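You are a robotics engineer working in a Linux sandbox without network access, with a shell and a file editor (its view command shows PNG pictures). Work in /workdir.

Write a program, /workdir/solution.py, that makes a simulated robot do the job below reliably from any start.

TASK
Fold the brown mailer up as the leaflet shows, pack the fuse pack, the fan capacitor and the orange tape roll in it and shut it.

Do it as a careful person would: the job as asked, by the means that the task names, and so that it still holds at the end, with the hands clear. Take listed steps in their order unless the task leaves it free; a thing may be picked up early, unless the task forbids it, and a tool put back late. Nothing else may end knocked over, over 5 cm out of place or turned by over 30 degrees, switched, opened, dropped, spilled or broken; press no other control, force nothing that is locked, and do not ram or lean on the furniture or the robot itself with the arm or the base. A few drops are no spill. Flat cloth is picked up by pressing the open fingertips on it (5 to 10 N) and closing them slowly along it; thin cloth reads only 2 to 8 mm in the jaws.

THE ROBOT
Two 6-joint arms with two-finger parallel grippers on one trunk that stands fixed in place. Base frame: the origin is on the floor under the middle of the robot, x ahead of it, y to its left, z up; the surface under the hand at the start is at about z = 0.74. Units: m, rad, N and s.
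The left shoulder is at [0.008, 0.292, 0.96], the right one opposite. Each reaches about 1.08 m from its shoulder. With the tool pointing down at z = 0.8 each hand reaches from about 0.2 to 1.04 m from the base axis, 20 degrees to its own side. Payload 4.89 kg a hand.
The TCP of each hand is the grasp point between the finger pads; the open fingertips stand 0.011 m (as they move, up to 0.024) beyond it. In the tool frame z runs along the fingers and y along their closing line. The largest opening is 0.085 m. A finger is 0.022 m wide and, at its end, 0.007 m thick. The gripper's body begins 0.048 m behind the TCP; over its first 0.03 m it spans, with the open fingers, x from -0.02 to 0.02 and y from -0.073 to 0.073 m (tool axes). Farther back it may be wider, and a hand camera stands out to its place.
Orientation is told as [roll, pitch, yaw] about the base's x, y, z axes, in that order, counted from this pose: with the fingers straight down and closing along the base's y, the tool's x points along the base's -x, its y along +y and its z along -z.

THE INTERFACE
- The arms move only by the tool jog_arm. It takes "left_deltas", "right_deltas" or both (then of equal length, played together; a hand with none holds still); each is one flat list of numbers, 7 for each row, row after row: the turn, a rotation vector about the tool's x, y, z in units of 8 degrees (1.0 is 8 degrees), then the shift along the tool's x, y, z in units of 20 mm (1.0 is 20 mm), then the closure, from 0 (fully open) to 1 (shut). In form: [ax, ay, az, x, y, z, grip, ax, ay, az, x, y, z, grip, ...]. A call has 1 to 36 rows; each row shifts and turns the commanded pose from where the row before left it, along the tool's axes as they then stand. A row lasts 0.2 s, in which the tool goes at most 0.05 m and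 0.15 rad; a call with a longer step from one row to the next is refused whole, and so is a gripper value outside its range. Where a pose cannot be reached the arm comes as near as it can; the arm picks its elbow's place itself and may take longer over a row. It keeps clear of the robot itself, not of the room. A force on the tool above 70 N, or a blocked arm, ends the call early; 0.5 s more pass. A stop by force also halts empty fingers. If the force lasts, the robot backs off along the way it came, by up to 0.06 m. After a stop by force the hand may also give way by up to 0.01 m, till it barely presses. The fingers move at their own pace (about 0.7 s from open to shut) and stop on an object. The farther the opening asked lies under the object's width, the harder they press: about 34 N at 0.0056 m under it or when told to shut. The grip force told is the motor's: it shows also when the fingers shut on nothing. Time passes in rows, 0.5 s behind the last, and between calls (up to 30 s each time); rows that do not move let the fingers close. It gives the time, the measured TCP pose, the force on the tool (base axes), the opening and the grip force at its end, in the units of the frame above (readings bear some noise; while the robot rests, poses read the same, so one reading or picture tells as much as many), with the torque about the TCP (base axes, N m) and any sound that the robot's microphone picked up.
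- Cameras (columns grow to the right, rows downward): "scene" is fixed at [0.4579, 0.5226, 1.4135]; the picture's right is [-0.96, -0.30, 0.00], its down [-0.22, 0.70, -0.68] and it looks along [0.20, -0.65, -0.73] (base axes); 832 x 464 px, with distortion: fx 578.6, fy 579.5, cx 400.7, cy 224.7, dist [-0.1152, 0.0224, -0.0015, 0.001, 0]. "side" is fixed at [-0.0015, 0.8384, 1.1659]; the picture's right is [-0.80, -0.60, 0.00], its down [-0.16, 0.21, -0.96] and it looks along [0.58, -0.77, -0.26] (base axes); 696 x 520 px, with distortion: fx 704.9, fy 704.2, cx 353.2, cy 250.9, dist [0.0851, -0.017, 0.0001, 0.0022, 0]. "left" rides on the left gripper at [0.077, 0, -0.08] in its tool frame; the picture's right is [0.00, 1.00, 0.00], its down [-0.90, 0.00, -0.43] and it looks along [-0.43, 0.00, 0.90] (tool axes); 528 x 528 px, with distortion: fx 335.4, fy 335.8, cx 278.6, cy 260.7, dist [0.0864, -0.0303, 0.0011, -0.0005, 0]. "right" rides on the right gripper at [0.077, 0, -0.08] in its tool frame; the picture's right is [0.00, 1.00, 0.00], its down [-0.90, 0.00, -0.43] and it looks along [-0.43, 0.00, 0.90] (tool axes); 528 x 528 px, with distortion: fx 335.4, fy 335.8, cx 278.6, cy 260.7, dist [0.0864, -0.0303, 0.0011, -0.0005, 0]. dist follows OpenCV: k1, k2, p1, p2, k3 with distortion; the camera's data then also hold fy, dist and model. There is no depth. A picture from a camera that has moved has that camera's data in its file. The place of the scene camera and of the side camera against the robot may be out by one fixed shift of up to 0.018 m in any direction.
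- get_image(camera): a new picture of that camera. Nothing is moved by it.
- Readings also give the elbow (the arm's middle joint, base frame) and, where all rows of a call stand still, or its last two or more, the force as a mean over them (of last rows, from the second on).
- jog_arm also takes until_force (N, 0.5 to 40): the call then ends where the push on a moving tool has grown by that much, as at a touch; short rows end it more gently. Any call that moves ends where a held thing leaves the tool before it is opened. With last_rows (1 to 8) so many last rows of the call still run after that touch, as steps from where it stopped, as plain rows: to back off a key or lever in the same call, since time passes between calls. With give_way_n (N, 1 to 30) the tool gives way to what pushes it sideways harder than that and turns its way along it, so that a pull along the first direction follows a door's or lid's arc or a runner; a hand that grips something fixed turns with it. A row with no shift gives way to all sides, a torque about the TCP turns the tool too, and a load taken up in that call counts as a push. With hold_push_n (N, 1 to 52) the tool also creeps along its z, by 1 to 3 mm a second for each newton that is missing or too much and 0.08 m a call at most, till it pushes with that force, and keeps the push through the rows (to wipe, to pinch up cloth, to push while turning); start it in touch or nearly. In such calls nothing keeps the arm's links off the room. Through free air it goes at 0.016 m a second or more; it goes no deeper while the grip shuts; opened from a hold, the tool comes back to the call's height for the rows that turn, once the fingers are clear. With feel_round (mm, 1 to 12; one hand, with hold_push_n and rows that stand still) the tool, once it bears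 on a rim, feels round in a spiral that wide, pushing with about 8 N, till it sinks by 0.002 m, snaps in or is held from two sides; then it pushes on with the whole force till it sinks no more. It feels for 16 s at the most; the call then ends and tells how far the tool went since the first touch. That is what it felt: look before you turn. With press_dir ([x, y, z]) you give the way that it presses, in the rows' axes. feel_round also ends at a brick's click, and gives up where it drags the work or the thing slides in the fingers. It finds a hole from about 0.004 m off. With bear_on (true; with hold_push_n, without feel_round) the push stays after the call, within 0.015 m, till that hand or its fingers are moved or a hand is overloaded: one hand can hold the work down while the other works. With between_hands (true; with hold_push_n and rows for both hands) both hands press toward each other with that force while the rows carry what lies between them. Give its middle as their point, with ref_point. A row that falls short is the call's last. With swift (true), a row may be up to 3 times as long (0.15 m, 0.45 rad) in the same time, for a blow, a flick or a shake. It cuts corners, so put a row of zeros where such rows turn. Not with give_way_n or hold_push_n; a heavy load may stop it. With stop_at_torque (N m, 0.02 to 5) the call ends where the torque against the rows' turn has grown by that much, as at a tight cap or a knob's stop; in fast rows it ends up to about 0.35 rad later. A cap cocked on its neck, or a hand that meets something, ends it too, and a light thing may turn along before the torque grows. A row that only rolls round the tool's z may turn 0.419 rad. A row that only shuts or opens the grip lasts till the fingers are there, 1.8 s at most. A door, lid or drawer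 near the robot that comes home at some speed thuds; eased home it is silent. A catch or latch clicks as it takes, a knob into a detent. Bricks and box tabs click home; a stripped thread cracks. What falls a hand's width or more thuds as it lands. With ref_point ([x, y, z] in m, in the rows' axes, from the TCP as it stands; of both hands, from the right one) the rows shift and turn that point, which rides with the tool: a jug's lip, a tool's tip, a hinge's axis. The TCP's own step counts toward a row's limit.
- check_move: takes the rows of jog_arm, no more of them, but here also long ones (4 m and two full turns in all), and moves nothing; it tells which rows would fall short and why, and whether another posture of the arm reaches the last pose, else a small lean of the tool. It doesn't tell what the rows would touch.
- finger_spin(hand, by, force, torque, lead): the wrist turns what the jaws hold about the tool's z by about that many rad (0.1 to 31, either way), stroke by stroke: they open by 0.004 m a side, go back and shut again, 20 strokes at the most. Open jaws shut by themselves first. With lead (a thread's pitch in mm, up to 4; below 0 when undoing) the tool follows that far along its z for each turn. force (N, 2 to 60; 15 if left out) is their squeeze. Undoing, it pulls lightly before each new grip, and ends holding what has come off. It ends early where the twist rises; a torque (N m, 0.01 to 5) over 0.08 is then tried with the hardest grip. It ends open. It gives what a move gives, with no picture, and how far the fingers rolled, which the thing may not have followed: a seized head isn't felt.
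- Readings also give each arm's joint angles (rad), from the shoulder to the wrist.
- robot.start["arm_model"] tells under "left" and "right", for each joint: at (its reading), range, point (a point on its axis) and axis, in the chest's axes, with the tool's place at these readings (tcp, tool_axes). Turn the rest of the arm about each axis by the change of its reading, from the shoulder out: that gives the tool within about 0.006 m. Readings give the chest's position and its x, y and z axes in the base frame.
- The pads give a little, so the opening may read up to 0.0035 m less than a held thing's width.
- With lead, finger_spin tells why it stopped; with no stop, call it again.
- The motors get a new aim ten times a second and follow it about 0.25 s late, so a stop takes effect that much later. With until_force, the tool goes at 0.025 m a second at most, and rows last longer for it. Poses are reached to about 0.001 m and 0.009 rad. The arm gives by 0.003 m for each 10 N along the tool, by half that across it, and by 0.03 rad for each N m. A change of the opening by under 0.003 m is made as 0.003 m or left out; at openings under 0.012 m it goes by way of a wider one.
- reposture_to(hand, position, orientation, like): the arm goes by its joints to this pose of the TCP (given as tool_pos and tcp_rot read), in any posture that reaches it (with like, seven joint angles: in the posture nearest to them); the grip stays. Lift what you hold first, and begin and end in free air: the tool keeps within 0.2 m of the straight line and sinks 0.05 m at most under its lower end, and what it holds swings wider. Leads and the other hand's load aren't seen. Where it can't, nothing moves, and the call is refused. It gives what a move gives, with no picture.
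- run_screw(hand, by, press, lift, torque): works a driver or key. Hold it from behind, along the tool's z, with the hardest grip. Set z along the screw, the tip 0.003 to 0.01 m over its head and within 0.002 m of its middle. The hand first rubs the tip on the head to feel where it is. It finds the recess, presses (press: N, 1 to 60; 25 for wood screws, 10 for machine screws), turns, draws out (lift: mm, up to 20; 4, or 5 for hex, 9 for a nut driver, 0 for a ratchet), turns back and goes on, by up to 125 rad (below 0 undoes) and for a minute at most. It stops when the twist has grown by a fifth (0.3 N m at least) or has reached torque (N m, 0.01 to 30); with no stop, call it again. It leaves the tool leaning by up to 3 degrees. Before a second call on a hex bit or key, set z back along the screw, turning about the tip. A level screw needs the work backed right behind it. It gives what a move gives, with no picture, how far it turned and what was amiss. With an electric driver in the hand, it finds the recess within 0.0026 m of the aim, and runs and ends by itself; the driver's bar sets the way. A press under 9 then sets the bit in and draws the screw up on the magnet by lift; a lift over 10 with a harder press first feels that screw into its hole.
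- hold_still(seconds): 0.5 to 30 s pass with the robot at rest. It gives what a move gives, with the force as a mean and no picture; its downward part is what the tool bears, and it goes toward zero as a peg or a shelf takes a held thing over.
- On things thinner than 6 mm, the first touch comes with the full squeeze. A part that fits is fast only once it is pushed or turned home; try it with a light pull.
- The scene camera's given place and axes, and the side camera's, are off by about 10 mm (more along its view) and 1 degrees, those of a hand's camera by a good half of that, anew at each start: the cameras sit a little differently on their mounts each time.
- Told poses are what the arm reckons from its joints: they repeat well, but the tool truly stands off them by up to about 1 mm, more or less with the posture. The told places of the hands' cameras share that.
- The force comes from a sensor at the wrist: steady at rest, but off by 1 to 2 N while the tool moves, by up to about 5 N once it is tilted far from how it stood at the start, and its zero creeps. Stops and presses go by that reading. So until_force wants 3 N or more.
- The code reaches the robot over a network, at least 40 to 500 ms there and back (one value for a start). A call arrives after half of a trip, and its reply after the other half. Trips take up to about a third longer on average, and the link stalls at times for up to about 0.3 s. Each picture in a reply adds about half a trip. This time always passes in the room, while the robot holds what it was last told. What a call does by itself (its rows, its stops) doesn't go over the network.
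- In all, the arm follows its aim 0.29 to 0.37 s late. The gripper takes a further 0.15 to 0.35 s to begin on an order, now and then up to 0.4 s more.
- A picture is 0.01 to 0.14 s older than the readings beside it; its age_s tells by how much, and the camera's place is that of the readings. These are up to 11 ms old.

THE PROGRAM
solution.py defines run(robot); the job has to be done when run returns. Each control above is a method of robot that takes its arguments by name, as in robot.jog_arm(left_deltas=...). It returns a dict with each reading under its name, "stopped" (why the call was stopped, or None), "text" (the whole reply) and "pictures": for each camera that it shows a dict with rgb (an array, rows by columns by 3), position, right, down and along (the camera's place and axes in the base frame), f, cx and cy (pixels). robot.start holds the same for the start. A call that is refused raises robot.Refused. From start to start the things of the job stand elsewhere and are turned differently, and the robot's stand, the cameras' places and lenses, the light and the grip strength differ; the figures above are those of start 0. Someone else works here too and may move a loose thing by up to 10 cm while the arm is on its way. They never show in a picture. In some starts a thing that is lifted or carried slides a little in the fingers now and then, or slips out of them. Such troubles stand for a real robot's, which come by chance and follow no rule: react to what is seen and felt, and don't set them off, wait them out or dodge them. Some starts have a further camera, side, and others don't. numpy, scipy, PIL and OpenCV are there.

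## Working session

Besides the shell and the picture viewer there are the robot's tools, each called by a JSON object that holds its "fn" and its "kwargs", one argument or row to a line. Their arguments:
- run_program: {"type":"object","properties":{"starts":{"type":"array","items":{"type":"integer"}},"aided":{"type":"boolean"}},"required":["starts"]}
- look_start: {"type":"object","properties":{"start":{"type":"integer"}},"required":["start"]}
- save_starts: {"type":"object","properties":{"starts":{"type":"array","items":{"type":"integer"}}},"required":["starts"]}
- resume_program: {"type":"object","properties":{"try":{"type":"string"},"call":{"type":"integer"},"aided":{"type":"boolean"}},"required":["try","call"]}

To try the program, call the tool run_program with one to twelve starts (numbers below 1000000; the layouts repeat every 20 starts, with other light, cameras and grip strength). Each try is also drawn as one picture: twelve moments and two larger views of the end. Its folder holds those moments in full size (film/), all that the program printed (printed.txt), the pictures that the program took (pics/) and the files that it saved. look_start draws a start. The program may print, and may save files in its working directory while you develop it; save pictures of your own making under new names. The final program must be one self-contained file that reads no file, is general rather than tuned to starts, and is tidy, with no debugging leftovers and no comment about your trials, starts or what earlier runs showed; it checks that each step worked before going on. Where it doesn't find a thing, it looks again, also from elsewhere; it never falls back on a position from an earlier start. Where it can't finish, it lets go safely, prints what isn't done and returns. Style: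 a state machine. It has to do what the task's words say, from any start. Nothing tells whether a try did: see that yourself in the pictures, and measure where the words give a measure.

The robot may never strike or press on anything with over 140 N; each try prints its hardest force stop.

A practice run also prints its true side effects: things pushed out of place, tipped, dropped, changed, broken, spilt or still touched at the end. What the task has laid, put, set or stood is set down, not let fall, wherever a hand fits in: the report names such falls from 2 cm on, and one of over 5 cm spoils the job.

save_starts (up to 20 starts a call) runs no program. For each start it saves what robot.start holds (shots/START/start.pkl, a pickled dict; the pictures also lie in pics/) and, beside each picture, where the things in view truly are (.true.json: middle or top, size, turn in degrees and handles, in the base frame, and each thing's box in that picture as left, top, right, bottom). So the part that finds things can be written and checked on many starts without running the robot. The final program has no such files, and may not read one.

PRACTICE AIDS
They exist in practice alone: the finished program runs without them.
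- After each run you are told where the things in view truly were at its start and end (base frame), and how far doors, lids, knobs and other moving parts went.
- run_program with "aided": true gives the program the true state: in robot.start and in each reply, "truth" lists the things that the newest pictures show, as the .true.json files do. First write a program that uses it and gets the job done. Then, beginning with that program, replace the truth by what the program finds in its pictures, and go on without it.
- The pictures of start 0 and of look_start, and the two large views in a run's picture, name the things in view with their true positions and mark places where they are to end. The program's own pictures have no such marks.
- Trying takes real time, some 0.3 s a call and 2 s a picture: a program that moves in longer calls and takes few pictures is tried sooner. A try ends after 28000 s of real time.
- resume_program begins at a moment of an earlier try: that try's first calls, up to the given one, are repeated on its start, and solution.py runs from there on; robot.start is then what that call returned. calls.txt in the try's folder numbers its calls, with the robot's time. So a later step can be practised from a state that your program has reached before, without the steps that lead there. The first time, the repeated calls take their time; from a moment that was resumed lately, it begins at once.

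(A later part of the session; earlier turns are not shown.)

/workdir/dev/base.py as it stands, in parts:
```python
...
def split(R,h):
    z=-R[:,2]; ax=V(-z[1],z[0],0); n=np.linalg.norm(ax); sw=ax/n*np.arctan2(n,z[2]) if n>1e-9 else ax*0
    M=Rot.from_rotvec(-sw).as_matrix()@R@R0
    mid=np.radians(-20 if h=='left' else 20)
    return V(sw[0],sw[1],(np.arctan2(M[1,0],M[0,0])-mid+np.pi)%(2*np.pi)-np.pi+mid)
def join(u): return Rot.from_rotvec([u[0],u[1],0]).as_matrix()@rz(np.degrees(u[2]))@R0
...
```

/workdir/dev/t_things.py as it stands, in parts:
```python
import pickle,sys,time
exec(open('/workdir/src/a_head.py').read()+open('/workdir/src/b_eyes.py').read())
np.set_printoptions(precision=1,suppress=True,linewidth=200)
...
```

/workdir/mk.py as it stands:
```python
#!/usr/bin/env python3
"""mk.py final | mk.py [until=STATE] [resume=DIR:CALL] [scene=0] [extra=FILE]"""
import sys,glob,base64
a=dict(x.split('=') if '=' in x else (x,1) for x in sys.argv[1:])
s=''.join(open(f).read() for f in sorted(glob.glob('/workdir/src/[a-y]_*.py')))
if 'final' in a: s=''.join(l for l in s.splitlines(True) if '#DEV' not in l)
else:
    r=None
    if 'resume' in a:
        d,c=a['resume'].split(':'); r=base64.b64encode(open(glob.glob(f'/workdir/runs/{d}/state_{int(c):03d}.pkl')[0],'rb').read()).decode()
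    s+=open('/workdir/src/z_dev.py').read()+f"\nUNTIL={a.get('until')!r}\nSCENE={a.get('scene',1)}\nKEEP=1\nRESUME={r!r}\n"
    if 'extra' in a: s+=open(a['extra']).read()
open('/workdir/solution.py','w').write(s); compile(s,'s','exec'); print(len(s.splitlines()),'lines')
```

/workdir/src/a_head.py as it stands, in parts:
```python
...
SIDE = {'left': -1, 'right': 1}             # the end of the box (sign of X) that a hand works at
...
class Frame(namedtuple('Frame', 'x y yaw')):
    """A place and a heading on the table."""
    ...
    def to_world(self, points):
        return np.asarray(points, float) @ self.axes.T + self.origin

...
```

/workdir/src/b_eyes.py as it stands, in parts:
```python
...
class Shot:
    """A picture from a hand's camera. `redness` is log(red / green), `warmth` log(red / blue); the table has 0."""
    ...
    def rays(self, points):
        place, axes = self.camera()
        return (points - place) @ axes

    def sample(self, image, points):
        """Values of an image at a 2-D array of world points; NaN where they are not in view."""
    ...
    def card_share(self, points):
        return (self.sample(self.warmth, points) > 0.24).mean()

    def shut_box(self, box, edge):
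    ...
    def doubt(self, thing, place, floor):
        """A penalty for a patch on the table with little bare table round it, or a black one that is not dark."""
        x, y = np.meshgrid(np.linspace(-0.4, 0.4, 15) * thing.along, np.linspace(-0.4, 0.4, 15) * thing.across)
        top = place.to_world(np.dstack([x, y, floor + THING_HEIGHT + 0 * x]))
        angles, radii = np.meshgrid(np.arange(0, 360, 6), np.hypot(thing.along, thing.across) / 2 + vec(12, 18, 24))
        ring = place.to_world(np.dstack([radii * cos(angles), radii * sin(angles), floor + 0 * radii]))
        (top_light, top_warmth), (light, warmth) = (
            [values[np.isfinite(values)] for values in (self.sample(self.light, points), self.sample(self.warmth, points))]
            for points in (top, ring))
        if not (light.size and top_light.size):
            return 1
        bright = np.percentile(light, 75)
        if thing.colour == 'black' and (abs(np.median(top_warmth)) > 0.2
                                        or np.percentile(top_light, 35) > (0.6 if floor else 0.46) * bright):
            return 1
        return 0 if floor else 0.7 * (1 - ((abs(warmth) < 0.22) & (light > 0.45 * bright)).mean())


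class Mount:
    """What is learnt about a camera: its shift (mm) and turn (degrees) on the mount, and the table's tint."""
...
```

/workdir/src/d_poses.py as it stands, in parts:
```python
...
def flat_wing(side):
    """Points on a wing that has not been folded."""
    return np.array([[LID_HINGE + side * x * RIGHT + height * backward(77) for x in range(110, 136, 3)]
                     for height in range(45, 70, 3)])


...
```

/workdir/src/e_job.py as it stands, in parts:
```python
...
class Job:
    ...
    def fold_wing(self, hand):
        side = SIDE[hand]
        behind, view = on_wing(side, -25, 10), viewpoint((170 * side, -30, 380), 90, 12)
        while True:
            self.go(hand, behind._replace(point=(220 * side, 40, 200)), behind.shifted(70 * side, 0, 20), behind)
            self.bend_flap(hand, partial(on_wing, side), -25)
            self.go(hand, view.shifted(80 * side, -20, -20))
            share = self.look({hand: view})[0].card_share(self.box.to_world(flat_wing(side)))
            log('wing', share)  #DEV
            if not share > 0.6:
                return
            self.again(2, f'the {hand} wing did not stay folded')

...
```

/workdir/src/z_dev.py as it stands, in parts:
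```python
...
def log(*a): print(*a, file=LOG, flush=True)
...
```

```bash
cd /workdir; grep -B1 'wing' runs/050_start62/log.txt | grep -E '^wing|pic' | paste -sd' '; cat > dev/t_wing.py <<'E'
import pickle,sys,numpy as np,cv2,re
src=''.join(open(f'/workdir/src/{f}').read() for f in ('a_head.py','b_eyes.py','c_arms.py','d_poses.py')); exec(src)
L=open('/workdir/runs/050_start62/log.txt').read().split('\n'); ims=[]
for i,l in enumerate(L):
    if l.startswith('wing'):
        n=int(L[i-1].split()[0]); cam,p,tr,m,box=pickle.load(open(f'/workdir/runs/050_start62/pic_{n:03d}.pkl','rb'))
        M=Mount(); M.__dict__.update(m); s=Shot(p,M); P=Frame(*box).to_world(flat_wing(SIDE[cam])); r=s.rays(P).reshape(-1,3); w=s.sample(s.warmth,P).ravel()
        im=p['rgb'].copy()
        for (x,y,z),v in zip(r,w): cv2.circle(im,(int(p['f']*x/z+p['cx']),int(p['fy']*y/z+p['cy'])),1,(0,255,0) if v>0.24 else (255,0,0) if v==v else (0,0,255),-1)
        ims.append(cv2.resize(im,(400,400)))
cv2.imwrite('/workdir/dev/v.png',np.hstack(ims)[...,::-1])
E
python3 dev/t_wing.py
```

```text
300 pic left wing before 0.5432098765432098 307 pic left wing 0.0 314 pic right wing before 0.4567901234567901 321 pic right wing 0.0
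```

View /workdir/dev/v.png

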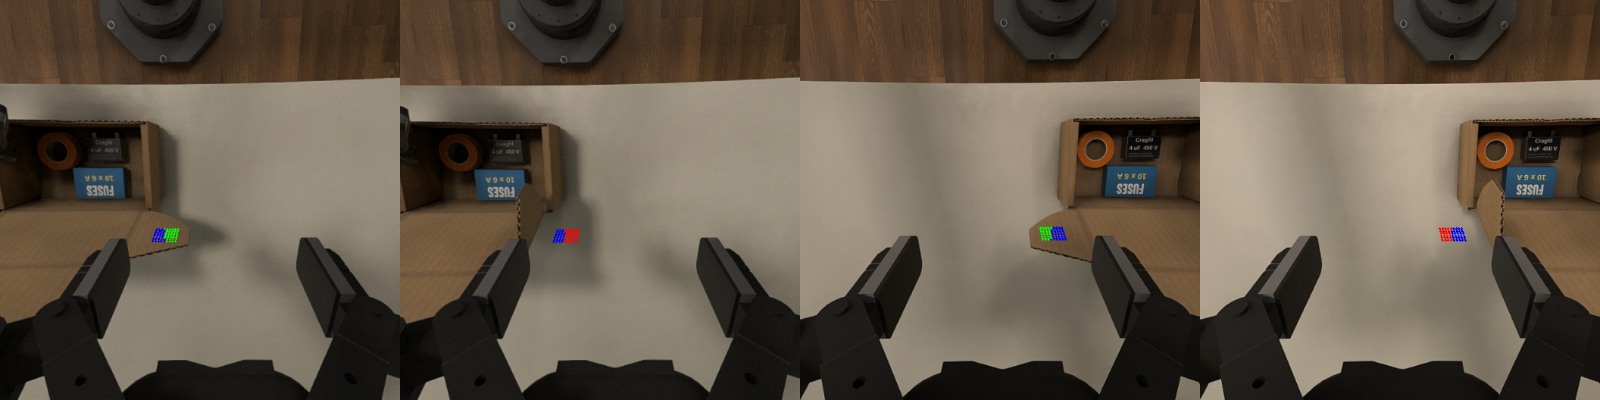

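```bash
cd /workdir; python3 - <<'E'
def rep(a,b):
    global s
    assert s.count(a)==1,(s.count(a),a); s=s.replace(a,b)
p='src/b_eyes.py'; s=open(p).read()
rep("""        return (self.sample(self.warmth, points) > 0.24).mean()
""","""        \"\"\"The share of the points in view that show card.\"\"\"
        warmth = self.sample(self.warmth, points)
        return (warmth > 0.24).sum() / max(1, np.isfinite(warmth).sum())
""")
rep("""        (top_light, top_warmth), (light, warmth) = (
            [values[np.isfinite(values)] for values in (self.sample(self.light, points), self.sample(self.warmth, points))]
            for points in (top, ring))
""","""        samples = (self.sample(image, points) for points in (top, ring) for image in (self.light, self.warmth))
        top_light, top_warmth, light, warmth = (values[np.isfinite(values)] for values in samples)
""")
open(p,'w').write(s)
p='src/e_job.py'; s=open(p).read()
rep("if not share > 0.6:","if share < 0.6:")
rep("(170 * side, -30, 380)","(160 * side, -30, 380)")
open(p,'w').write(s)
E
./mk.py scene=0
```

```text
1477 lines
```

{"fn": "run_program", "kwargs": {
  "starts": [60,61,63,64,65,67,68,70,71,72,75,78],
  "aided": false
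}}

```text
start 60: the program ran to its end; ended at 682 s after 300 calls; force stops 0; side effects: none; picture: runs/051_start60/film.png
truly, at the start (base frame, m): brown mailer middle [0.702, -0.205, 0.741], turned -40.0 degrees; fuse pack middle [0.553, 0.174, 0.749], turned 85.0 degrees; brown mailer inside top [0.704, -0.202, 0.743], turned -40.0 degrees; fan capacitor middle [0.647, -0.406, 0.749], turned -152.0 degrees; orange tape roll middle [0.815, -0.445, 0.749], turned 2.0 degrees; brown mailer left inner wall middle [0.541, -0.072, 0.741], turned to 0.0 degrees (shut 90.0, open 0.0); brown mailer left wall top middle [0.571, -0.097, 0.741], turned to 0.0 degrees (shut 90.0, open 0.0); brown mailer left back ear middle [0.671, -0.064, 0.741], turned to 0.0 degrees (shut 90.0, open 0.0); brown mailer left outer wall middle [0.601, -0.122, 0.741], turned to -0.0 degrees (shut 90.0, open 0.0); brown mailer left lid wing middle [0.731, 0.002, 0.741], turned to 0.0 degrees (shut 90.0, open 0.0); brown mailer left front ear middle [0.557, -0.201, 0.741], turned to -0.0 degrees (shut 90.0, open 0.0); brown mailer front wall middle [0.644, -0.275, 0.741], turned to 0.0 degrees (shut 90.0, open 0.0); brown mailer right front ear middle [0.733, -0.346, 0.741], turned to -0.0 degrees (shut 90.0, open 0.0); brown mailer back wall middle [0.759, -0.135, 0.741], turned to -0.0 degrees (shut 90.0, open 0.0); brown mailer lid middle [0.816, -0.067, 0.741], turned to -0.0 degrees (shut 90.0, open 0.0); brown mailer tuck flap middle [0.87, -0.001, 0.741], turned to -0.0 degrees (shut 90.0, open 0.0)
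truly, at the end (base frame, m): brown mailer middle [0.561, 0.0, 0.741], turned -90.0 degrees; fuse pack middle [0.587, 0.007, 0.752], turned 90.0 degrees; brown mailer inside top [0.565, 0.0, 0.743], turned -90.0 degrees; fan capacitor middle [0.547, 0.018, 0.757], turned -90.0 degrees; orange tape roll middle [0.543, -0.045, 0.752], turned 13.0 degrees; brown mailer right wall top middle [0.562, -0.09, 0.814], turned to 91.4 degrees (shut 90.0, open 0.0); brown mailer left wall top middle [0.56, 0.09, 0.814], turned to 93.0 degrees (shut 90.0, open 0.0); brown mailer right lid wing middle [0.564, -0.082, 0.785], turned to 90.7 degrees (shut 90.0, open 0.0); brown mailer left lid wing middle [0.563, 0.082, 0.785], turned to 90.5 degrees (shut 90.0, open 0.0); brown mailer right outer wall middle [0.562, -0.094, 0.778], turned to 89.6 degrees (shut 90.0, open 0.0); brown mailer left outer wall middle [0.56, 0.093, 0.778], turned to 89.6 degrees (shut 90.0, open 0.0); brown mailer right inner wall middle [0.562, -0.087, 0.778], turned to 88.1 degrees (shut 90.0, open 0.0); brown mailer left inner wall middle [0.56, 0.086, 0.778], turned to 86.4 degrees (shut 90.0, open 0.0); brown mailer right front ear middle [0.531, -0.091, 0.777], turned to 89.5 degrees (shut 90.0, open 0.0); brown mailer left front ear middle [0.53, 0.09, 0.777], turned to 89.6 degrees (shut 90.0, open 0.0); brown mailer right back ear middle [0.591, -0.09, 0.776], turned to 89.5 degrees (shut 90.0, open 0.0)
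truly, parts that move: brown mailer left inner wall turns from 90 (shut) to 0 (open) degrees: 0 at the start, 0 to 109.3 on the way, 86.4 at the end; brown mailer left wall top turns from 90 (shut) to 0 (open) degrees: 0 at the start, 0 to 98.9 on the way, 93 at the end; brown mailer left back ear turns from 90 (shut) to 0 (open) degrees: 0 at the start, -19.7 to 168.1 on the way, 90.1 at the end; brown mailer left outer wall turns from 90 (shut) to 0 (open) degrees: -0 at the start, -2.3 to 90.5 on the way, 89.6 at the end; brown mailer left lid wing turns from 90 (shut) to 0 (open) degrees: 0 at the start, 0 to 160.2 on the way, 90.5 at the end; brown mailer left front ear turns from 90 (shut) to 0 (open) degrees: -0 at the start, -0 to 166.4 on the way, 89.6 at the end; brown mailer front wall turns from 90 (shut) to 0 (open) degrees: 0 at the start, -2.6 to 119.5 on the way, 89.3 at the end; brown mailer right front ear turns from 90 (shut) to 0 (open) degrees: -0 at the start, -0 to 170.5 on the way, 89.5 at the end
The mailer is folded, packed and shut.

start 61: the program ran to its end; ended at 719 s after 318 calls; force stops 0; side effects: none; picture: runs/051_start61/film.png
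truly, at the start (base frame, m): brown mailer middle [0.628, -0.195, 0.741], turned -19.0 degrees; fuse pack middle [0.643, 0.265, 0.749], turned 113.0 degrees; brown mailer inside top [0.629, -0.191, 0.743], turned -19.0 degrees; fan capacitor middle [0.528, -0.42, 0.749], turned -110.0 degrees; orange tape roll middle [0.855, -0.377, 0.749], turned 70.0 degrees; brown mailer left lid wing middle [0.582, 0.009, 0.741], turned to 0.0 degrees (shut 90.0, open 0.0); brown mailer left back ear middle [0.549, -0.074, 0.741], turned to 0.0 degrees (shut 90.0, open 0.0); brown mailer tuck flap middle [0.713, 0.056, 0.741], turned to -0.0 degrees (shut 90.0, open 0.0); brown mailer lid middle [0.685, -0.025, 0.741], turned to -0.0 degrees (shut 90.0, open 0.0); brown mailer back wall middle [0.657, -0.109, 0.741], turned to -0.0 degrees (shut 90.0, open 0.0); brown mailer front wall middle [0.599, -0.281, 0.741], turned to 0.0 degrees (shut 90.0, open 0.0); brown mailer right front ear middle [0.708, -0.316, 0.741], turned to -0.0 degrees (shut 90.0, open 0.0); brown mailer left wall top middle [0.467, -0.141, 0.741], turned to -0.0 degrees (shut 90.0, open 0.0); brown mailer left outer wall middle [0.505, -0.154, 0.741], turned to -0.0 degrees (shut 90.0, open 0.0); brown mailer left inner wall middle [0.43, -0.129, 0.741], turned to -0.0 degrees (shut 90.0, open 0.0); brown mailer right lid wing middle [0.789, -0.061, 0.741], turned to 0.0 degrees (shut 90.0, open 0.0)
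truly, at the end (base frame, m): brown mailer middle [0.56, 0.0, 0.741], turned -90.0 degrees; fuse pack middle [0.586, 0.007, 0.752], turned 91.0 degrees; brown mailer inside top [0.564, 0.0, 0.743], turned -90.0 degrees; fan capacitor middle [0.543, 0.02, 0.752], turned -90.0 degrees; orange tape roll middle [0.543, -0.046, 0.752], turned 74.0 degrees; brown mailer left wall top middle [0.56, 0.09, 0.814], turned to 92.5 degrees (shut 90.0, open 0.0); brown mailer right wall top middle [0.561, -0.09, 0.814], turned to 91.3 degrees (shut 90.0, open 0.0); brown mailer left lid wing middle [0.562, 0.083, 0.785], turned to 89.2 degrees (shut 90.0, open 0.0); brown mailer right lid wing middle [0.563, -0.082, 0.785], turned to 89.2 degrees (shut 90.0, open 0.0); brown mailer left outer wall middle [0.56, 0.094, 0.778], turned to 89.6 degrees (shut 90.0, open 0.0); brown mailer right outer wall middle [0.561, -0.093, 0.778], turned to 89.6 degrees (shut 90.0, open 0.0); brown mailer left inner wall middle [0.56, 0.087, 0.778], turned to 87.0 degrees (shut 90.0, open 0.0); brown mailer right inner wall middle [0.561, -0.086, 0.778], turned to 88.2 degrees (shut 90.0, open 0.0); brown mailer left front ear middle [0.53, 0.09, 0.777], turned to 89.5 degrees (shut 90.0, open 0.0); brown mailer right front ear middle [0.531, -0.09, 0.777], turned to 89.5 degrees (shut 90.0, open 0.0); brown mailer left back ear middle [0.589, 0.091, 0.776], turned to 89.5 degrees (shut 90.0, open 0.0)
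truly, parts that move: brown mailer left lid wing turns from 90 (shut) to 0 (open) degrees: 0 at the start, 0 to 156.6 on the way, 89.2 at the end; brown mailer left back ear turns from 90 (shut) to 0 (open) degrees: 0 at the start, -62.6 to 168.3 on the way, 89.5 at the end; brown mailer tuck flap turns from 90 (shut) to 0 (open) degrees: -0 at the start, -0.8 to 116.3 on the way, 88.4 at the end; brown mailer lid turns from 90 (shut) to 0 (open) degrees: -0 at the start, -36.1 to 91.2 on the way, 91.2 at the end; brown mailer back wall turns from 90 (shut) to 0 (open) degrees: -0 at the start, -0 to 158.2 on the way, 91 at the end; brown mailer front wall turns from 90 (shut) to 0 (open) degrees: 0 at the start, -0.1 to 119.3 on the way, 89.3 at the end; brown mailer right front ear turns from 90 (shut) to 0 (open) degrees: -0 at the start, -0 to 170.6 on the way, 89.5 at the end; brown mailer left wall top turns from 90 (shut) to 0 (open) degrees: -0 at the start, -0 to 98.9 on the way, 92.5 at the end
The mailer is folded, packed and shut.

start 63: the program ran to its end; ended at 653 s after 291 calls; force stops 0; side effects: none; picture: runs/051_start63/film.png
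truly, at the start (base frame, m): brown mailer middle [0.502, -0.002, 0.741], turned -92.0 degrees; fuse pack middle [0.675, 0.303, 0.749], turned -14.0 degrees; brown mailer inside top [0.506, -0.003, 0.743], turned -92.0 degrees; fan capacitor middle [0.686, -0.216, 0.749], turned 53.0 degrees; orange tape roll middle [0.462, -0.308, 0.749], turned -75.0 degrees; brown mailer right inner wall middle [0.496, -0.211, 0.741], turned to 0.0 degrees (shut 90.0, open 0.0); brown mailer right wall top middle [0.497, -0.172, 0.741], turned to 0.0 degrees (shut 90.0, open 0.0); brown mailer left lid wing middle [0.684, 0.102, 0.741], turned to 0.0 degrees (shut 90.0, open 0.0); brown mailer right outer wall middle [0.498, -0.132, 0.741], turned to -0.0 degrees (shut 90.0, open 0.0); brown mailer right back ear middle [0.588, -0.119, 0.741], turned to 0.0 degrees (shut 90.0, open 0.0); brown mailer left back ear middle [0.594, 0.109, 0.741], turned to 0.0 degrees (shut 90.0, open 0.0); brown mailer left inner wall middle [0.508, 0.207, 0.741], turned to 0.0 degrees (shut 90.0, open 0.0); brown mailer left wall top middle [0.507, 0.167, 0.741], turned to 0.0 degrees (shut 90.0, open 0.0); brown mailer right lid wing middle [0.678, -0.117, 0.741], turned to 0.0 degrees (shut 90.0, open 0.0); brown mailer right front ear middle [0.41, -0.114, 0.741], turned to -0.0 degrees (shut 90.0, open 0.0); brown mailer left outer wall middle [0.506, 0.127, 0.741], turned to -0.0 degrees (shut 90.0, open 0.0)
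truly, at the end (base frame, m): brown mailer middle [0.559, 0.002, 0.741], turned -90.0 degrees; fuse pack middle [0.588, 0.01, 0.76], turned -89.0 degrees; brown mailer inside top [0.563, 0.002, 0.743], turned -90.0 degrees; fan capacitor middle [0.534, 0.021, 0.752], turned 91.0 degrees; orange tape roll middle [0.545, -0.041, 0.752], turned -75.0 degrees; brown mailer left wall top middle [0.558, 0.093, 0.814], turned to 93.5 degrees (shut 90.0, open 0.0); brown mailer right wall top middle [0.559, -0.088, 0.814], turned to 91.4 degrees (shut 90.0, open 0.0); brown mailer left front ear middle [0.528, 0.092, 0.777], turned to 89.5 degrees (shut 90.0, open 0.0); brown mailer left outer wall middle [0.558, 0.096, 0.778], turned to 89.6 degrees (shut 90.0, open 0.0); brown mailer right front ear middle [0.529, -0.088, 0.777], turned to 89.5 degrees (shut 90.0, open 0.0); brown mailer right outer wall middle [0.559, -0.091, 0.778], turned to 89.6 degrees (shut 90.0, open 0.0); brown mailer left inner wall middle [0.558, 0.089, 0.778], turned to 85.9 degrees (shut 90.0, open 0.0); brown mailer right inner wall middle [0.559, -0.084, 0.778], turned to 88.0 degrees (shut 90.0, open 0.0); brown mailer left back ear middle [0.646, 0.117, 0.748], turned to 1.2 degrees (shut 90.0, open 0.0); brown mailer right back ear middle [0.648, -0.111, 0.749], turned to 1.3 degrees (shut 90.0, open 0.0)
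truly, parts that move: brown mailer right inner wall turns from 90 (shut) to 0 (open) degrees: 0 at the start, 0 to 109.3 on the way, 88 at the end; brown mailer right wall top turns from 90 (shut) to 0 (open) degrees: 0 at the start, 0 to 98.7 on the way, 91.4 at the end; brown mailer left lid wing turns from 90 (shut) to 0 (open) degrees: 0 at the start, 0 to 0.3 on the way, 0.3 at the end; brown mailer right outer wall turns from 90 (shut) to 0 (open) degrees: -0 at the start, -0.8 to 90.5 on the way, 89.6 at the end; brown mailer right back ear turns from 90 (shut) to 0 (open) degrees: 0 at the start, 0 to 2.6 on the way, 1.3 at the end; brown mailer left back ear turns from 90 (shut) to 0 (open) degrees: 0 at the start, -0.2 to 1.6 on the way, 1.2 at the end; brown mailer left inner wall turns from 90 (shut) to 0 (open) degrees: 0 at the start, 0 to 108.5 on the way, 85.9 at the end; brown mailer left wall top turns from 90 (shut) to 0 (open) degrees: 0 at the start, 0 to 98.8 on the way, 93.5 at the end
Not done: "wings" and all steps after it, because the left wing did not stay folded.

start 64: the program ran to its end; ended at 817 s after 346 calls; force stops 0; side effects: none; picture: runs/051_start64/film.png
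truly, at the start (base frame, m): brown mailer middle [0.534, -0.019, 0.741], turned -142.0 degrees; fuse pack middle [0.615, 0.219, 0.749], turned 114.0 degrees; brown mailer inside top [0.536, -0.023, 0.743], turned -142.0 degrees; fan capacitor middle [0.631, -0.372, 0.749], turned 77.0 degrees; orange tape roll middle [0.58, -0.285, 0.749], turned 131.0 degrees; brown mailer left front ear middle [0.568, 0.121, 0.741], turned to -0.0 degrees (shut 90.0, open 0.0); brown mailer left wall top middle [0.667, 0.086, 0.741], turned to 0.0 degrees (shut 90.0, open 0.0); brown mailer left outer wall middle [0.636, 0.061, 0.741], turned to -0.0 degrees (shut 90.0, open 0.0); brown mailer left inner wall middle [0.698, 0.11, 0.741], turned to 0.0 degrees (shut 90.0, open 0.0); brown mailer right lid wing middle [0.559, -0.227, 0.741], turned to 0.0 degrees (shut 90.0, open 0.0); brown mailer tuck flap middle [0.698, -0.227, 0.741], turned to -0.0 degrees (shut 90.0, open 0.0); brown mailer front wall middle [0.478, 0.051, 0.741], turned to 0.0 degrees (shut 90.0, open 0.0); brown mailer lid middle [0.645, -0.16, 0.741], turned to -0.0 degrees (shut 90.0, open 0.0); brown mailer right back ear middle [0.5, -0.16, 0.741], turned to 0.0 degrees (shut 90.0, open 0.0); brown mailer left back ear middle [0.679, -0.019, 0.741], turned to 0.0 degrees (shut 90.0, open 0.0); brown mailer back wall middle [0.59, -0.091, 0.741], turned to -0.0 degrees (shut 90.0, open 0.0)
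truly, at the end (base frame, m): brown mailer middle [0.56, -0.001, 0.741], turned -89.0 degrees; fuse pack middle [0.585, 0.007, 0.752], turned 91.0 degrees; brown mailer inside top [0.564, 0.0, 0.743], turned -89.0 degrees; fan capacitor middle [0.535, 0.018, 0.752], turned 91.0 degrees; orange tape roll middle [0.541, -0.047, 0.752], turned 135.0 degrees; brown mailer left wall top middle [0.559, 0.09, 0.814], turned to 92.8 degrees (shut 90.0, open 0.0); brown mailer right wall top middle [0.561, -0.091, 0.814], turned to 91.0 degrees (shut 90.0, open 0.0); brown mailer left lid wing middle [0.561, 0.081, 0.785], turned to 90.3 degrees (shut 90.0, open 0.0); brown mailer right lid wing middle [0.563, -0.082, 0.785], turned to 90.9 degrees (shut 90.0, open 0.0); brown mailer left outer wall middle [0.559, 0.093, 0.778], turned to 89.6 degrees (shut 90.0, open 0.0); brown mailer right outer wall middle [0.561, -0.094, 0.778], turned to 89.6 degrees (shut 90.0, open 0.0); brown mailer left inner wall middle [0.559, 0.086, 0.778], turned to 86.7 degrees (shut 90.0, open 0.0); brown mailer right inner wall middle [0.561, -0.087, 0.778], turned to 88.4 degrees (shut 90.0, open 0.0); brown mailer left front ear middle [0.529, 0.089, 0.777], turned to 89.5 degrees (shut 90.0, open 0.0); brown mailer right front ear middle [0.531, -0.091, 0.777], turned to 89.5 degrees (shut 90.0, open 0.0); brown mailer left back ear middle [0.589, 0.09, 0.776], turned to 89.5 degrees (shut 90.0, open 0.0)
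truly, parts that move: brown mailer left front ear turns from 90 (shut) to 0 (open) degrees: -0 at the start, -0 to 167.9 on the way, 89.5 at the end; brown mailer left wall top turns from 90 (shut) to 0 (open) degrees: 0 at the start, 0 to 99.2 on the way, 92.8 at the end; brown mailer left outer wall turns from 90 (shut) to 0 (open) degrees: -0 at the start, -2.6 to 90.5 on the way, 89.6 at the end; brown mailer left inner wall turns from 90 (shut) to 0 (open) degrees: 0 at the start, 0 to 109 on the way, 86.7 at the end; brown mailer right lid wing turns from 90 (shut) to 0 (open) degrees: 0 at the start, 0 to 159.7 on the way, 90.9 at the end; brown mailer tuck flap turns from 90 (shut) to 0 (open) degrees: -0 at the start, -0 to 116 on the way, 88.3 at the end; brown mailer front wall turns from 90 (shut) to 0 (open) degrees: 0 at the start, -11.4 to 115.6 on the way, 89.3 at the end; brown mailer lid turns from 90 (shut) to 0 (open) degrees: -0 at the start, -29.7 to 91.4 on the way, 91.4 at the end
The mailer is folded, packed and shut.

start 65: the program ran to its end; ended at 727 s after 323 calls; force stops 0; side effects: none; picture: runs/051_start65/film.png
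truly, at the start (base frame, m): brown mailer middle [0.474, 0.061, 0.741], turned -92.0 degrees; fuse pack middle [0.597, 0.295, 0.749], turned 84.0 degrees; brown mailer inside top [0.478, 0.061, 0.743], turned -92.0 degrees; fan capacitor middle [0.618, -0.315, 0.749], turned -41.0 degrees; orange tape roll middle [0.483, -0.382, 0.749], turned 74.0 degrees; brown mailer left back ear middle [0.566, 0.172, 0.741], turned to 0.0 degrees (shut 90.0, open 0.0); brown mailer left lid wing middle [0.655, 0.165, 0.741], turned to 0.0 degrees (shut 90.0, open 0.0); brown mailer left outer wall middle [0.477, 0.191, 0.741], turned to -0.0 degrees (shut 90.0, open 0.0); brown mailer back wall middle [0.564, 0.058, 0.741], turned to -0.0 degrees (shut 90.0, open 0.0); brown mailer left wall top middle [0.478, 0.231, 0.741], turned to 0.0 degrees (shut 90.0, open 0.0); brown mailer lid middle [0.653, 0.056, 0.741], turned to -0.0 degrees (shut 90.0, open 0.0); brown mailer left inner wall middle [0.479, 0.27, 0.741], turned to 0.0 degrees (shut 90.0, open 0.0); brown mailer left front ear middle [0.388, 0.177, 0.741], turned to -0.0 degrees (shut 90.0, open 0.0); brown mailer tuck flap middle [0.738, 0.054, 0.741], turned to -0.0 degrees (shut 90.0, open 0.0); brown mailer front wall middle [0.384, 0.063, 0.741], turned to -0.0 degrees (shut 90.0, open 0.0); brown mailer right back ear middle [0.56, -0.055, 0.741], turned to 0.0 degrees (shut 90.0, open 0.0)
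truly, at the end (base frame, m): brown mailer middle [0.561, 0.0, 0.741], turned -90.0 degrees; fuse pack middle [0.586, 0.006, 0.752], turned 91.0 degrees; brown mailer inside top [0.565, 0.0, 0.743], turned -90.0 degrees; fan capacitor middle [0.542, 0.018, 0.752], turned -89.0 degrees; orange tape roll middle [0.541, -0.048, 0.752], turned 74.0 degrees; brown mailer right wall top middle [0.561, -0.091, 0.814], turned to 90.9 degrees (shut 90.0, open 0.0); brown mailer left wall top middle [0.56, 0.09, 0.814], turned to 92.9 degrees (shut 90.0, open 0.0); brown mailer right lid wing middle [0.563, -0.081, 0.785], turned to 92.2 degrees (shut 90.0, open 0.0); brown mailer left lid wing middle [0.562, 0.08, 0.785], turned to 92.9 degrees (shut 90.0, open 0.0); brown mailer right outer wall middle [0.561, -0.094, 0.778], turned to 89.6 degrees (shut 90.0, open 0.0); brown mailer left outer wall middle [0.56, 0.093, 0.778], turned to 89.6 degrees (shut 90.0, open 0.0); brown mailer right inner wall middle [0.561, -0.087, 0.778], turned to 88.6 degrees (shut 90.0, open 0.0); brown mailer right front ear middle [0.531, -0.091, 0.777], turned to 89.6 degrees (shut 90.0, open 0.0); brown mailer left inner wall middle [0.56, 0.086, 0.778], turned to 86.6 degrees (shut 90.0, open 0.0); brown mailer left front ear middle [0.53, 0.09, 0.777], turned to 89.5 degrees (shut 90.0, open 0.0); brown mailer right back ear middle [0.591, -0.09, 0.776], turned to 89.5 degrees (shut 90.0, open 0.0)
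truly, parts that move: brown mailer left back ear turns from 90 (shut) to 0 (open) degrees: 0 at the start, -13.5 to 167.7 on the way, 89.6 at the end; brown mailer left lid wing turns from 90 (shut) to 0 (open) degrees: 0 at the start, 0 to 163.9 on the way, 92.9 at the end; brown mailer left outer wall turns from 90 (shut) to 0 (open) degrees: -0 at the start, -2.6 to 90.5 on the way, 89.6 at the end; brown mailer back wall turns from 90 (shut) to 0 (open) degrees: -0 at the start, -0 to 149.6 on the way, 91 at the end; brown mailer left wall top turns from 90 (shut) to 0 (open) degrees: 0 at the start, 0 to 99.2 on the way, 92.9 at the end; brown mailer lid turns from 90 (shut) to 0 (open) degrees: -0 at the start, -26.3 to 91.3 on the way, 91.3 at the end; brown mailer left inner wall turns from 90 (shut) to 0 (open) degrees: 0 at the start, 0 to 109.9 on the way, 86.6 at the end; brown mailer left front ear turns from 90 (shut) to 0 (open) degrees: -0 at the start, -0 to 166.7 on the way, 89.5 at the end
The mailer is folded, packed and shut.

start 67: the program ran to its end; ended at 704 s after 328 calls; force stops 0; side effects: none; picture: runs/051_start67/film.png
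truly, at the start (base frame, m): brown mailer middle [0.567, 0.073, 0.741], turned -41.0 degrees; fuse pack middle [0.734, 0.418, 0.749], turned 128.0 degrees; brown mailer inside top [0.57, 0.076, 0.743], turned -41.0 degrees; fan capacitor middle [0.477, -0.176, 0.749], turned -2.0 degrees; orange tape roll middle [0.724, -0.235, 0.749], turned 60.0 degrees; brown mailer left back ear middle [0.538, 0.214, 0.741], turned to 0.0 degrees (shut 90.0, open 0.0); brown mailer left lid wing middle [0.6, 0.279, 0.741], turned to 0.0 degrees (shut 90.0, open 0.0); brown mailer left wall top middle [0.438, 0.183, 0.741], turned to 0.0 degrees (shut 90.0, open 0.0); brown mailer left inner wall middle [0.408, 0.208, 0.741], turned to 0.0 degrees (shut 90.0, open 0.0); brown mailer left outer wall middle [0.468, 0.157, 0.741], turned to -0.0 degrees (shut 90.0, open 0.0); brown mailer back wall middle [0.626, 0.141, 0.741], turned to -0.0 degrees (shut 90.0, open 0.0); brown mailer lid middle [0.684, 0.209, 0.741], turned to -0.0 degrees (shut 90.0, open 0.0); brown mailer tuck flap middle [0.739, 0.274, 0.741], turned to -0.0 degrees (shut 90.0, open 0.0); brown mailer left front ear middle [0.423, 0.079, 0.741], turned to -0.0 degrees (shut 90.0, open 0.0); brown mailer front wall middle [0.509, 0.004, 0.741], turned to 0.0 degrees (shut 90.0, open 0.0); brown mailer right lid wing middle [0.766, 0.138, 0.741], turned to 0.0 degrees (shut 90.0, open 0.0)
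truly, at the end (base frame, m): brown mailer middle [0.56, 0.002, 0.741], turned -90.0 degrees; fuse pack middle [0.588, 0.009, 0.752], turned 90.0 degrees; brown mailer inside top [0.564, 0.002, 0.743], turned -90.0 degrees; fan capacitor middle [0.535, 0.021, 0.752], turned 90.0 degrees; orange tape roll middle [0.539, -0.045, 0.752], turned 48.0 degrees; brown mailer left wall top middle [0.56, 0.092, 0.814], turned to 92.8 degrees (shut 90.0, open 0.0); brown mailer right wall top middle [0.56, -0.088, 0.814], turned to 91.4 degrees (shut 90.0, open 0.0); brown mailer left lid wing middle [0.562, 0.084, 0.785], turned to 90.5 degrees (shut 90.0, open 0.0); brown mailer right lid wing middle [0.562, -0.079, 0.785], turned to 91.2 degrees (shut 90.0, open 0.0); brown mailer left outer wall middle [0.56, 0.096, 0.778], turned to 89.6 degrees (shut 90.0, open 0.0); brown mailer right outer wall middle [0.56, -0.091, 0.778], turned to 89.6 degrees (shut 90.0, open 0.0); brown mailer left inner wall middle [0.56, 0.088, 0.778], turned to 86.6 degrees (shut 90.0, open 0.0); brown mailer right inner wall middle [0.56, -0.084, 0.778], turned to 88.0 degrees (shut 90.0, open 0.0); brown mailer left front ear middle [0.53, 0.092, 0.777], turned to 89.5 degrees (shut 90.0, open 0.0); brown mailer right front ear middle [0.53, -0.088, 0.777], turned to 89.5 degrees (shut 90.0, open 0.0); brown mailer left back ear middle [0.59, 0.092, 0.776], turned to 89.5 degrees (shut 90.0, open 0.0)
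truly, parts that move: brown mailer left back ear turns from 90 (shut) to 0 (open) degrees: 0 at the start, -19.3 to 167.7 on the way, 89.5 at the end; brown mailer left lid wing turns from 90 (shut) to 0 (open) degrees: 0 at the start, 0 to 160.7 on the way, 90.5 at the end; brown mailer left wall top turns from 90 (shut) to 0 (open) degrees: 0 at the start, 0 to 99.1 on the way, 92.8 at the end; brown mailer left inner wall turns from 90 (shut) to 0 (open) degrees: 0 at the start, 0 to 109.5 on the way, 86.6 at the end; brown mailer left outer wall turns from 90 (shut) to 0 (open) degrees: -0 at the start, -2.6 to 90.5 on the way, 89.6 at the end; brown mailer back wall turns from 90 (shut) to 0 (open) degrees: -0 at the start, -0 to 152.7 on the way, 91 at the end; brown mailer lid turns from 90 (shut) to 0 (open) degrees: -0 at the start, -27.8 to 91.3 on the way, 91.3 at the end; brown mailer tuck flap turns from 90 (shut) to 0 (open) degrees: -0 at the start, -0.8 to 118.3 on the way, 88.3 at the end
The mailer is folded, packed and shut.

start 68: the program ran to its end; ended at 838 s after 412 calls; force stops 0; side effects: none; picture: runs/051_start68/film.png
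truly, at the start (base frame, m): brown mailer middle [0.681, -0.017, 0.741], turned -115.0 degrees; fuse pack middle [0.682, 0.294, 0.749], turned 149.0 degrees; brown mailer inside top [0.685, -0.019, 0.743], turned -115.0 degrees; fan capacitor middle [0.704, -0.316, 0.749], turned 123.0 degrees; orange tape roll middle [0.654, -0.429, 0.749], turned 76.0 degrees; brown mailer left front ear middle [0.65, 0.124, 0.741], turned to -0.0 degrees (shut 90.0, open 0.0); brown mailer left wall top middle [0.754, 0.136, 0.741], turned to 0.0 degrees (shut 90.0, open 0.0); brown mailer left outer wall middle [0.737, 0.1, 0.741], turned to -0.0 degrees (shut 90.0, open 0.0); brown mailer left inner wall middle [0.771, 0.172, 0.741], turned to 0.0 degrees (shut 90.0, open 0.0); brown mailer front wall middle [0.6, 0.022, 0.741], turned to 0.0 degrees (shut 90.0, open 0.0); brown mailer left back ear middle [0.811, 0.048, 0.741], turned to 0.0 degrees (shut 90.0, open 0.0); brown mailer right inner wall middle [0.592, -0.206, 0.741], turned to 0.0 degrees (shut 90.0, open 0.0); brown mailer right wall top middle [0.608, -0.17, 0.741], turned to 0.0 degrees (shut 90.0, open 0.0); brown mailer back wall middle [0.763, -0.056, 0.741], turned to -0.0 degrees (shut 90.0, open 0.0); brown mailer right front ear middle [0.552, -0.082, 0.741], turned to -0.0 degrees (shut 90.0, open 0.0); brown mailer right outer wall middle [0.626, -0.134, 0.741], turned to -0.0 degrees (shut 90.0, open 0.0)
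truly, at the end (base frame, m): brown mailer middle [0.587, 0.001, 0.741], turned -90.0 degrees; fuse pack middle [0.612, 0.008, 0.752], turned 89.0 degrees; brown mailer inside top [0.591, 0.001, 0.743], turned -90.0 degrees; fan capacitor middle [0.564, 0.019, 0.752], turned 90.0 degrees; orange tape roll middle [0.567, -0.046, 0.752], turned 74.0 degrees; brown mailer right wall top middle [0.588, -0.089, 0.814], turned to 91.7 degrees (shut 90.0, open 0.0); brown mailer left wall top middle [0.587, 0.091, 0.814], turned to 92.8 degrees (shut 90.0, open 0.0); brown mailer right lid wing middle [0.59, -0.081, 0.785], turned to 89.2 degrees (shut 90.0, open 0.0); brown mailer left lid wing middle [0.589, 0.083, 0.785], turned to 89.2 degrees (shut 90.0, open 0.0); brown mailer right outer wall middle [0.588, -0.093, 0.778], turned to 89.6 degrees (shut 90.0, open 0.0); brown mailer left outer wall middle [0.587, 0.094, 0.778], turned to 89.6 degrees (shut 90.0, open 0.0); brown mailer right inner wall middle [0.588, -0.085, 0.778], turned to 87.8 degrees (shut 90.0, open 0.0); brown mailer left inner wall middle [0.587, 0.087, 0.778], turned to 86.6 degrees (shut 90.0, open 0.0); brown mailer right front ear middle [0.558, -0.089, 0.777], turned to 89.5 degrees (shut 90.0, open 0.0); brown mailer left front ear middle [0.557, 0.091, 0.777], turned to 89.5 degrees (shut 90.0, open 0.0); brown mailer right back ear middle [0.617, -0.089, 0.776], turned to 89.5 degrees (shut 90.0, open 0.0)
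truly, parts that move: brown mailer left front ear turns from 90 (shut) to 0 (open) degrees: -0 at the start, -0 to 168.9 on the way, 89.5 at the end; brown mailer left wall top turns from 90 (shut) to 0 (open) degrees: 0 at the start, 0 to 99.1 on the way, 92.8 at the end; brown mailer left outer wall turns from 90 (shut) to 0 (open) degrees: -0 at the start, -2.2 to 90.5 on the way, 89.6 at the end; brown mailer left inner wall turns from 90 (shut) to 0 (open) degrees: 0 at the start, 0 to 102.5 on the way, 86.6 at the end; brown mailer front wall turns from 90 (shut) to 0 (open) degrees: 0 at the start, -0.2 to 118.8 on the way, 89.3 at the end; brown mailer left back ear turns from 90 (shut) to 0 (open) degrees: 0 at the start, -63.4 to 167.8 on the way, 89.5 at the end; brown mailer right inner wall turns from 90 (shut) to 0 (open) degrees: 0 at the start, 0 to 109.2 on the way, 87.8 at the end; brown mailer right wall top turns from 90 (shut) to 0 (open) degrees: 0 at the start, 0 to 98 on the way, 91.7 at the end
The mailer is folded, packed and shut.

start 70: the program ran to its end; ended at 713 s after 316 calls; force stops 0; side effects: none; picture: runs/051_start70/film.png
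truly, at the start (base frame, m): brown mailer middle [0.53, -0.026, 0.741], turned -74.0 degrees; fuse pack middle [0.523, 0.324, 0.749], turned -74.0 degrees; brown mailer inside top [0.534, -0.025, 0.743], turned -74.0 degrees; fan capacitor middle [0.713, -0.245, 0.749], turned -49.0 degrees; orange tape roll middle [0.433, -0.244, 0.749], turned -12.0 degrees; brown mailer left inner wall middle [0.472, 0.174, 0.741], turned to 0.0 degrees (shut 90.0, open 0.0); brown mailer left back ear middle [0.584, 0.108, 0.741], turned to 0.0 degrees (shut 90.0, open 0.0); brown mailer left wall top middle [0.483, 0.137, 0.741], turned to 0.0 degrees (shut 90.0, open 0.0); brown mailer left outer wall middle [0.494, 0.098, 0.741], turned to -0.0 degrees (shut 90.0, open 0.0); brown mailer left lid wing middle [0.671, 0.128, 0.741], turned to 0.0 degrees (shut 90.0, open 0.0); brown mailer right inner wall middle [0.588, -0.227, 0.741], turned to 0.0 degrees (shut 90.0, open 0.0); brown mailer right wall top middle [0.577, -0.19, 0.741], turned to 0.0 degrees (shut 90.0, open 0.0); brown mailer right outer wall middle [0.566, -0.151, 0.741], turned to -0.0 degrees (shut 90.0, open 0.0); brown mailer right front ear middle [0.476, -0.161, 0.741], turned to -0.0 degrees (shut 90.0, open 0.0); brown mailer left front ear middle [0.413, 0.058, 0.741], turned to -0.0 degrees (shut 90.0, open 0.0); brown mailer back wall middle [0.617, -0.001, 0.741], turned to -0.0 degrees (shut 90.0, open 0.0)
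truly, at the end (base frame, m): brown mailer middle [0.56, -0.001, 0.741], turned -90.0 degrees; fuse pack middle [0.586, 0.006, 0.752], turned -91.0 degrees; brown mailer inside top [0.564, -0.001, 0.743], turned -90.0 degrees; fan capacitor middle [0.541, 0.018, 0.752], turned -90.0 degrees; orange tape roll middle [0.539, -0.047, 0.752], turned -16.0 degrees; brown mailer right wall top middle [0.56, -0.091, 0.814], turned to 91.5 degrees (shut 90.0, open 0.0); brown mailer left wall top middle [0.56, 0.089, 0.814], turned to 92.5 degrees (shut 90.0, open 0.0); brown mailer right lid wing middle [0.562, -0.083, 0.785], turned to 89.2 degrees (shut 90.0, open 0.0); brown mailer left lid wing middle [0.563, 0.081, 0.785], turned to 89.2 degrees (shut 90.0, open 0.0); brown mailer right outer wall middle [0.56, -0.094, 0.778], turned to 89.6 degrees (shut 90.0, open 0.0); brown mailer left outer wall middle [0.56, 0.093, 0.778], turned to 89.6 degrees (shut 90.0, open 0.0); brown mailer right inner wall middle [0.56, -0.087, 0.778], turned to 88.0 degrees (shut 90.0, open 0.0); brown mailer right front ear middle [0.53, -0.091, 0.777], turned to 89.7 degrees (shut 90.0, open 0.0); brown mailer left inner wall middle [0.56, 0.085, 0.778], turned to 87.0 degrees (shut 90.0, open 0.0); brown mailer left front ear middle [0.53, 0.089, 0.777], turned to 89.7 degrees (shut 90.0, open 0.0); brown mailer right back ear middle [0.59, -0.091, 0.776], turned to 89.5 degrees (shut 90.0, open 0.0)
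truly, parts that move: brown mailer left inner wall turns from 90 (shut) to 0 (open) degrees: 0 at the start, 0 to 109.1 on the way, 87 at the end; brown mailer left back ear turns from 90 (shut) to 0 (open) degrees: 0 at the start, -70 to 167.7 on the way, 89.8 at the end; brown mailer left wall top turns from 90 (shut) to 0 (open) degrees: 0 at the start, 0 to 99 on the way, 92.5 at the end; brown mailer left outer wall turns from 90 (shut) to 0 (open) degrees: -0 at the start, -2.6 to 90.5 on the way, 89.6 at the end; brown mailer left lid wing turns from 90 (shut) to 0 (open) degrees: 0 at the start, 0 to 155.3 on the way, 89.2 at the end; brown mailer right inner wall turns from 90 (shut) to 0 (open) degrees: 0 at the start, 0 to 109.3 on the way, 88 at the end; brown mailer right wall top turns from 90 (shut) to 0 (open) degrees: 0 at the start, 0 to 98.9 on the way, 91.5 at the end; brown mailer right outer wall turns from 90 (shut) to 0 (open) degrees: -0 at the start, -3 to 90.5 on the way, 89.6 at the end
The mailer is folded, packed and shut.

start 71: the program ran to its end; ended at 726 s after 339 calls; force stops 0; side effects: none; picture: runs/051_start71/film.png
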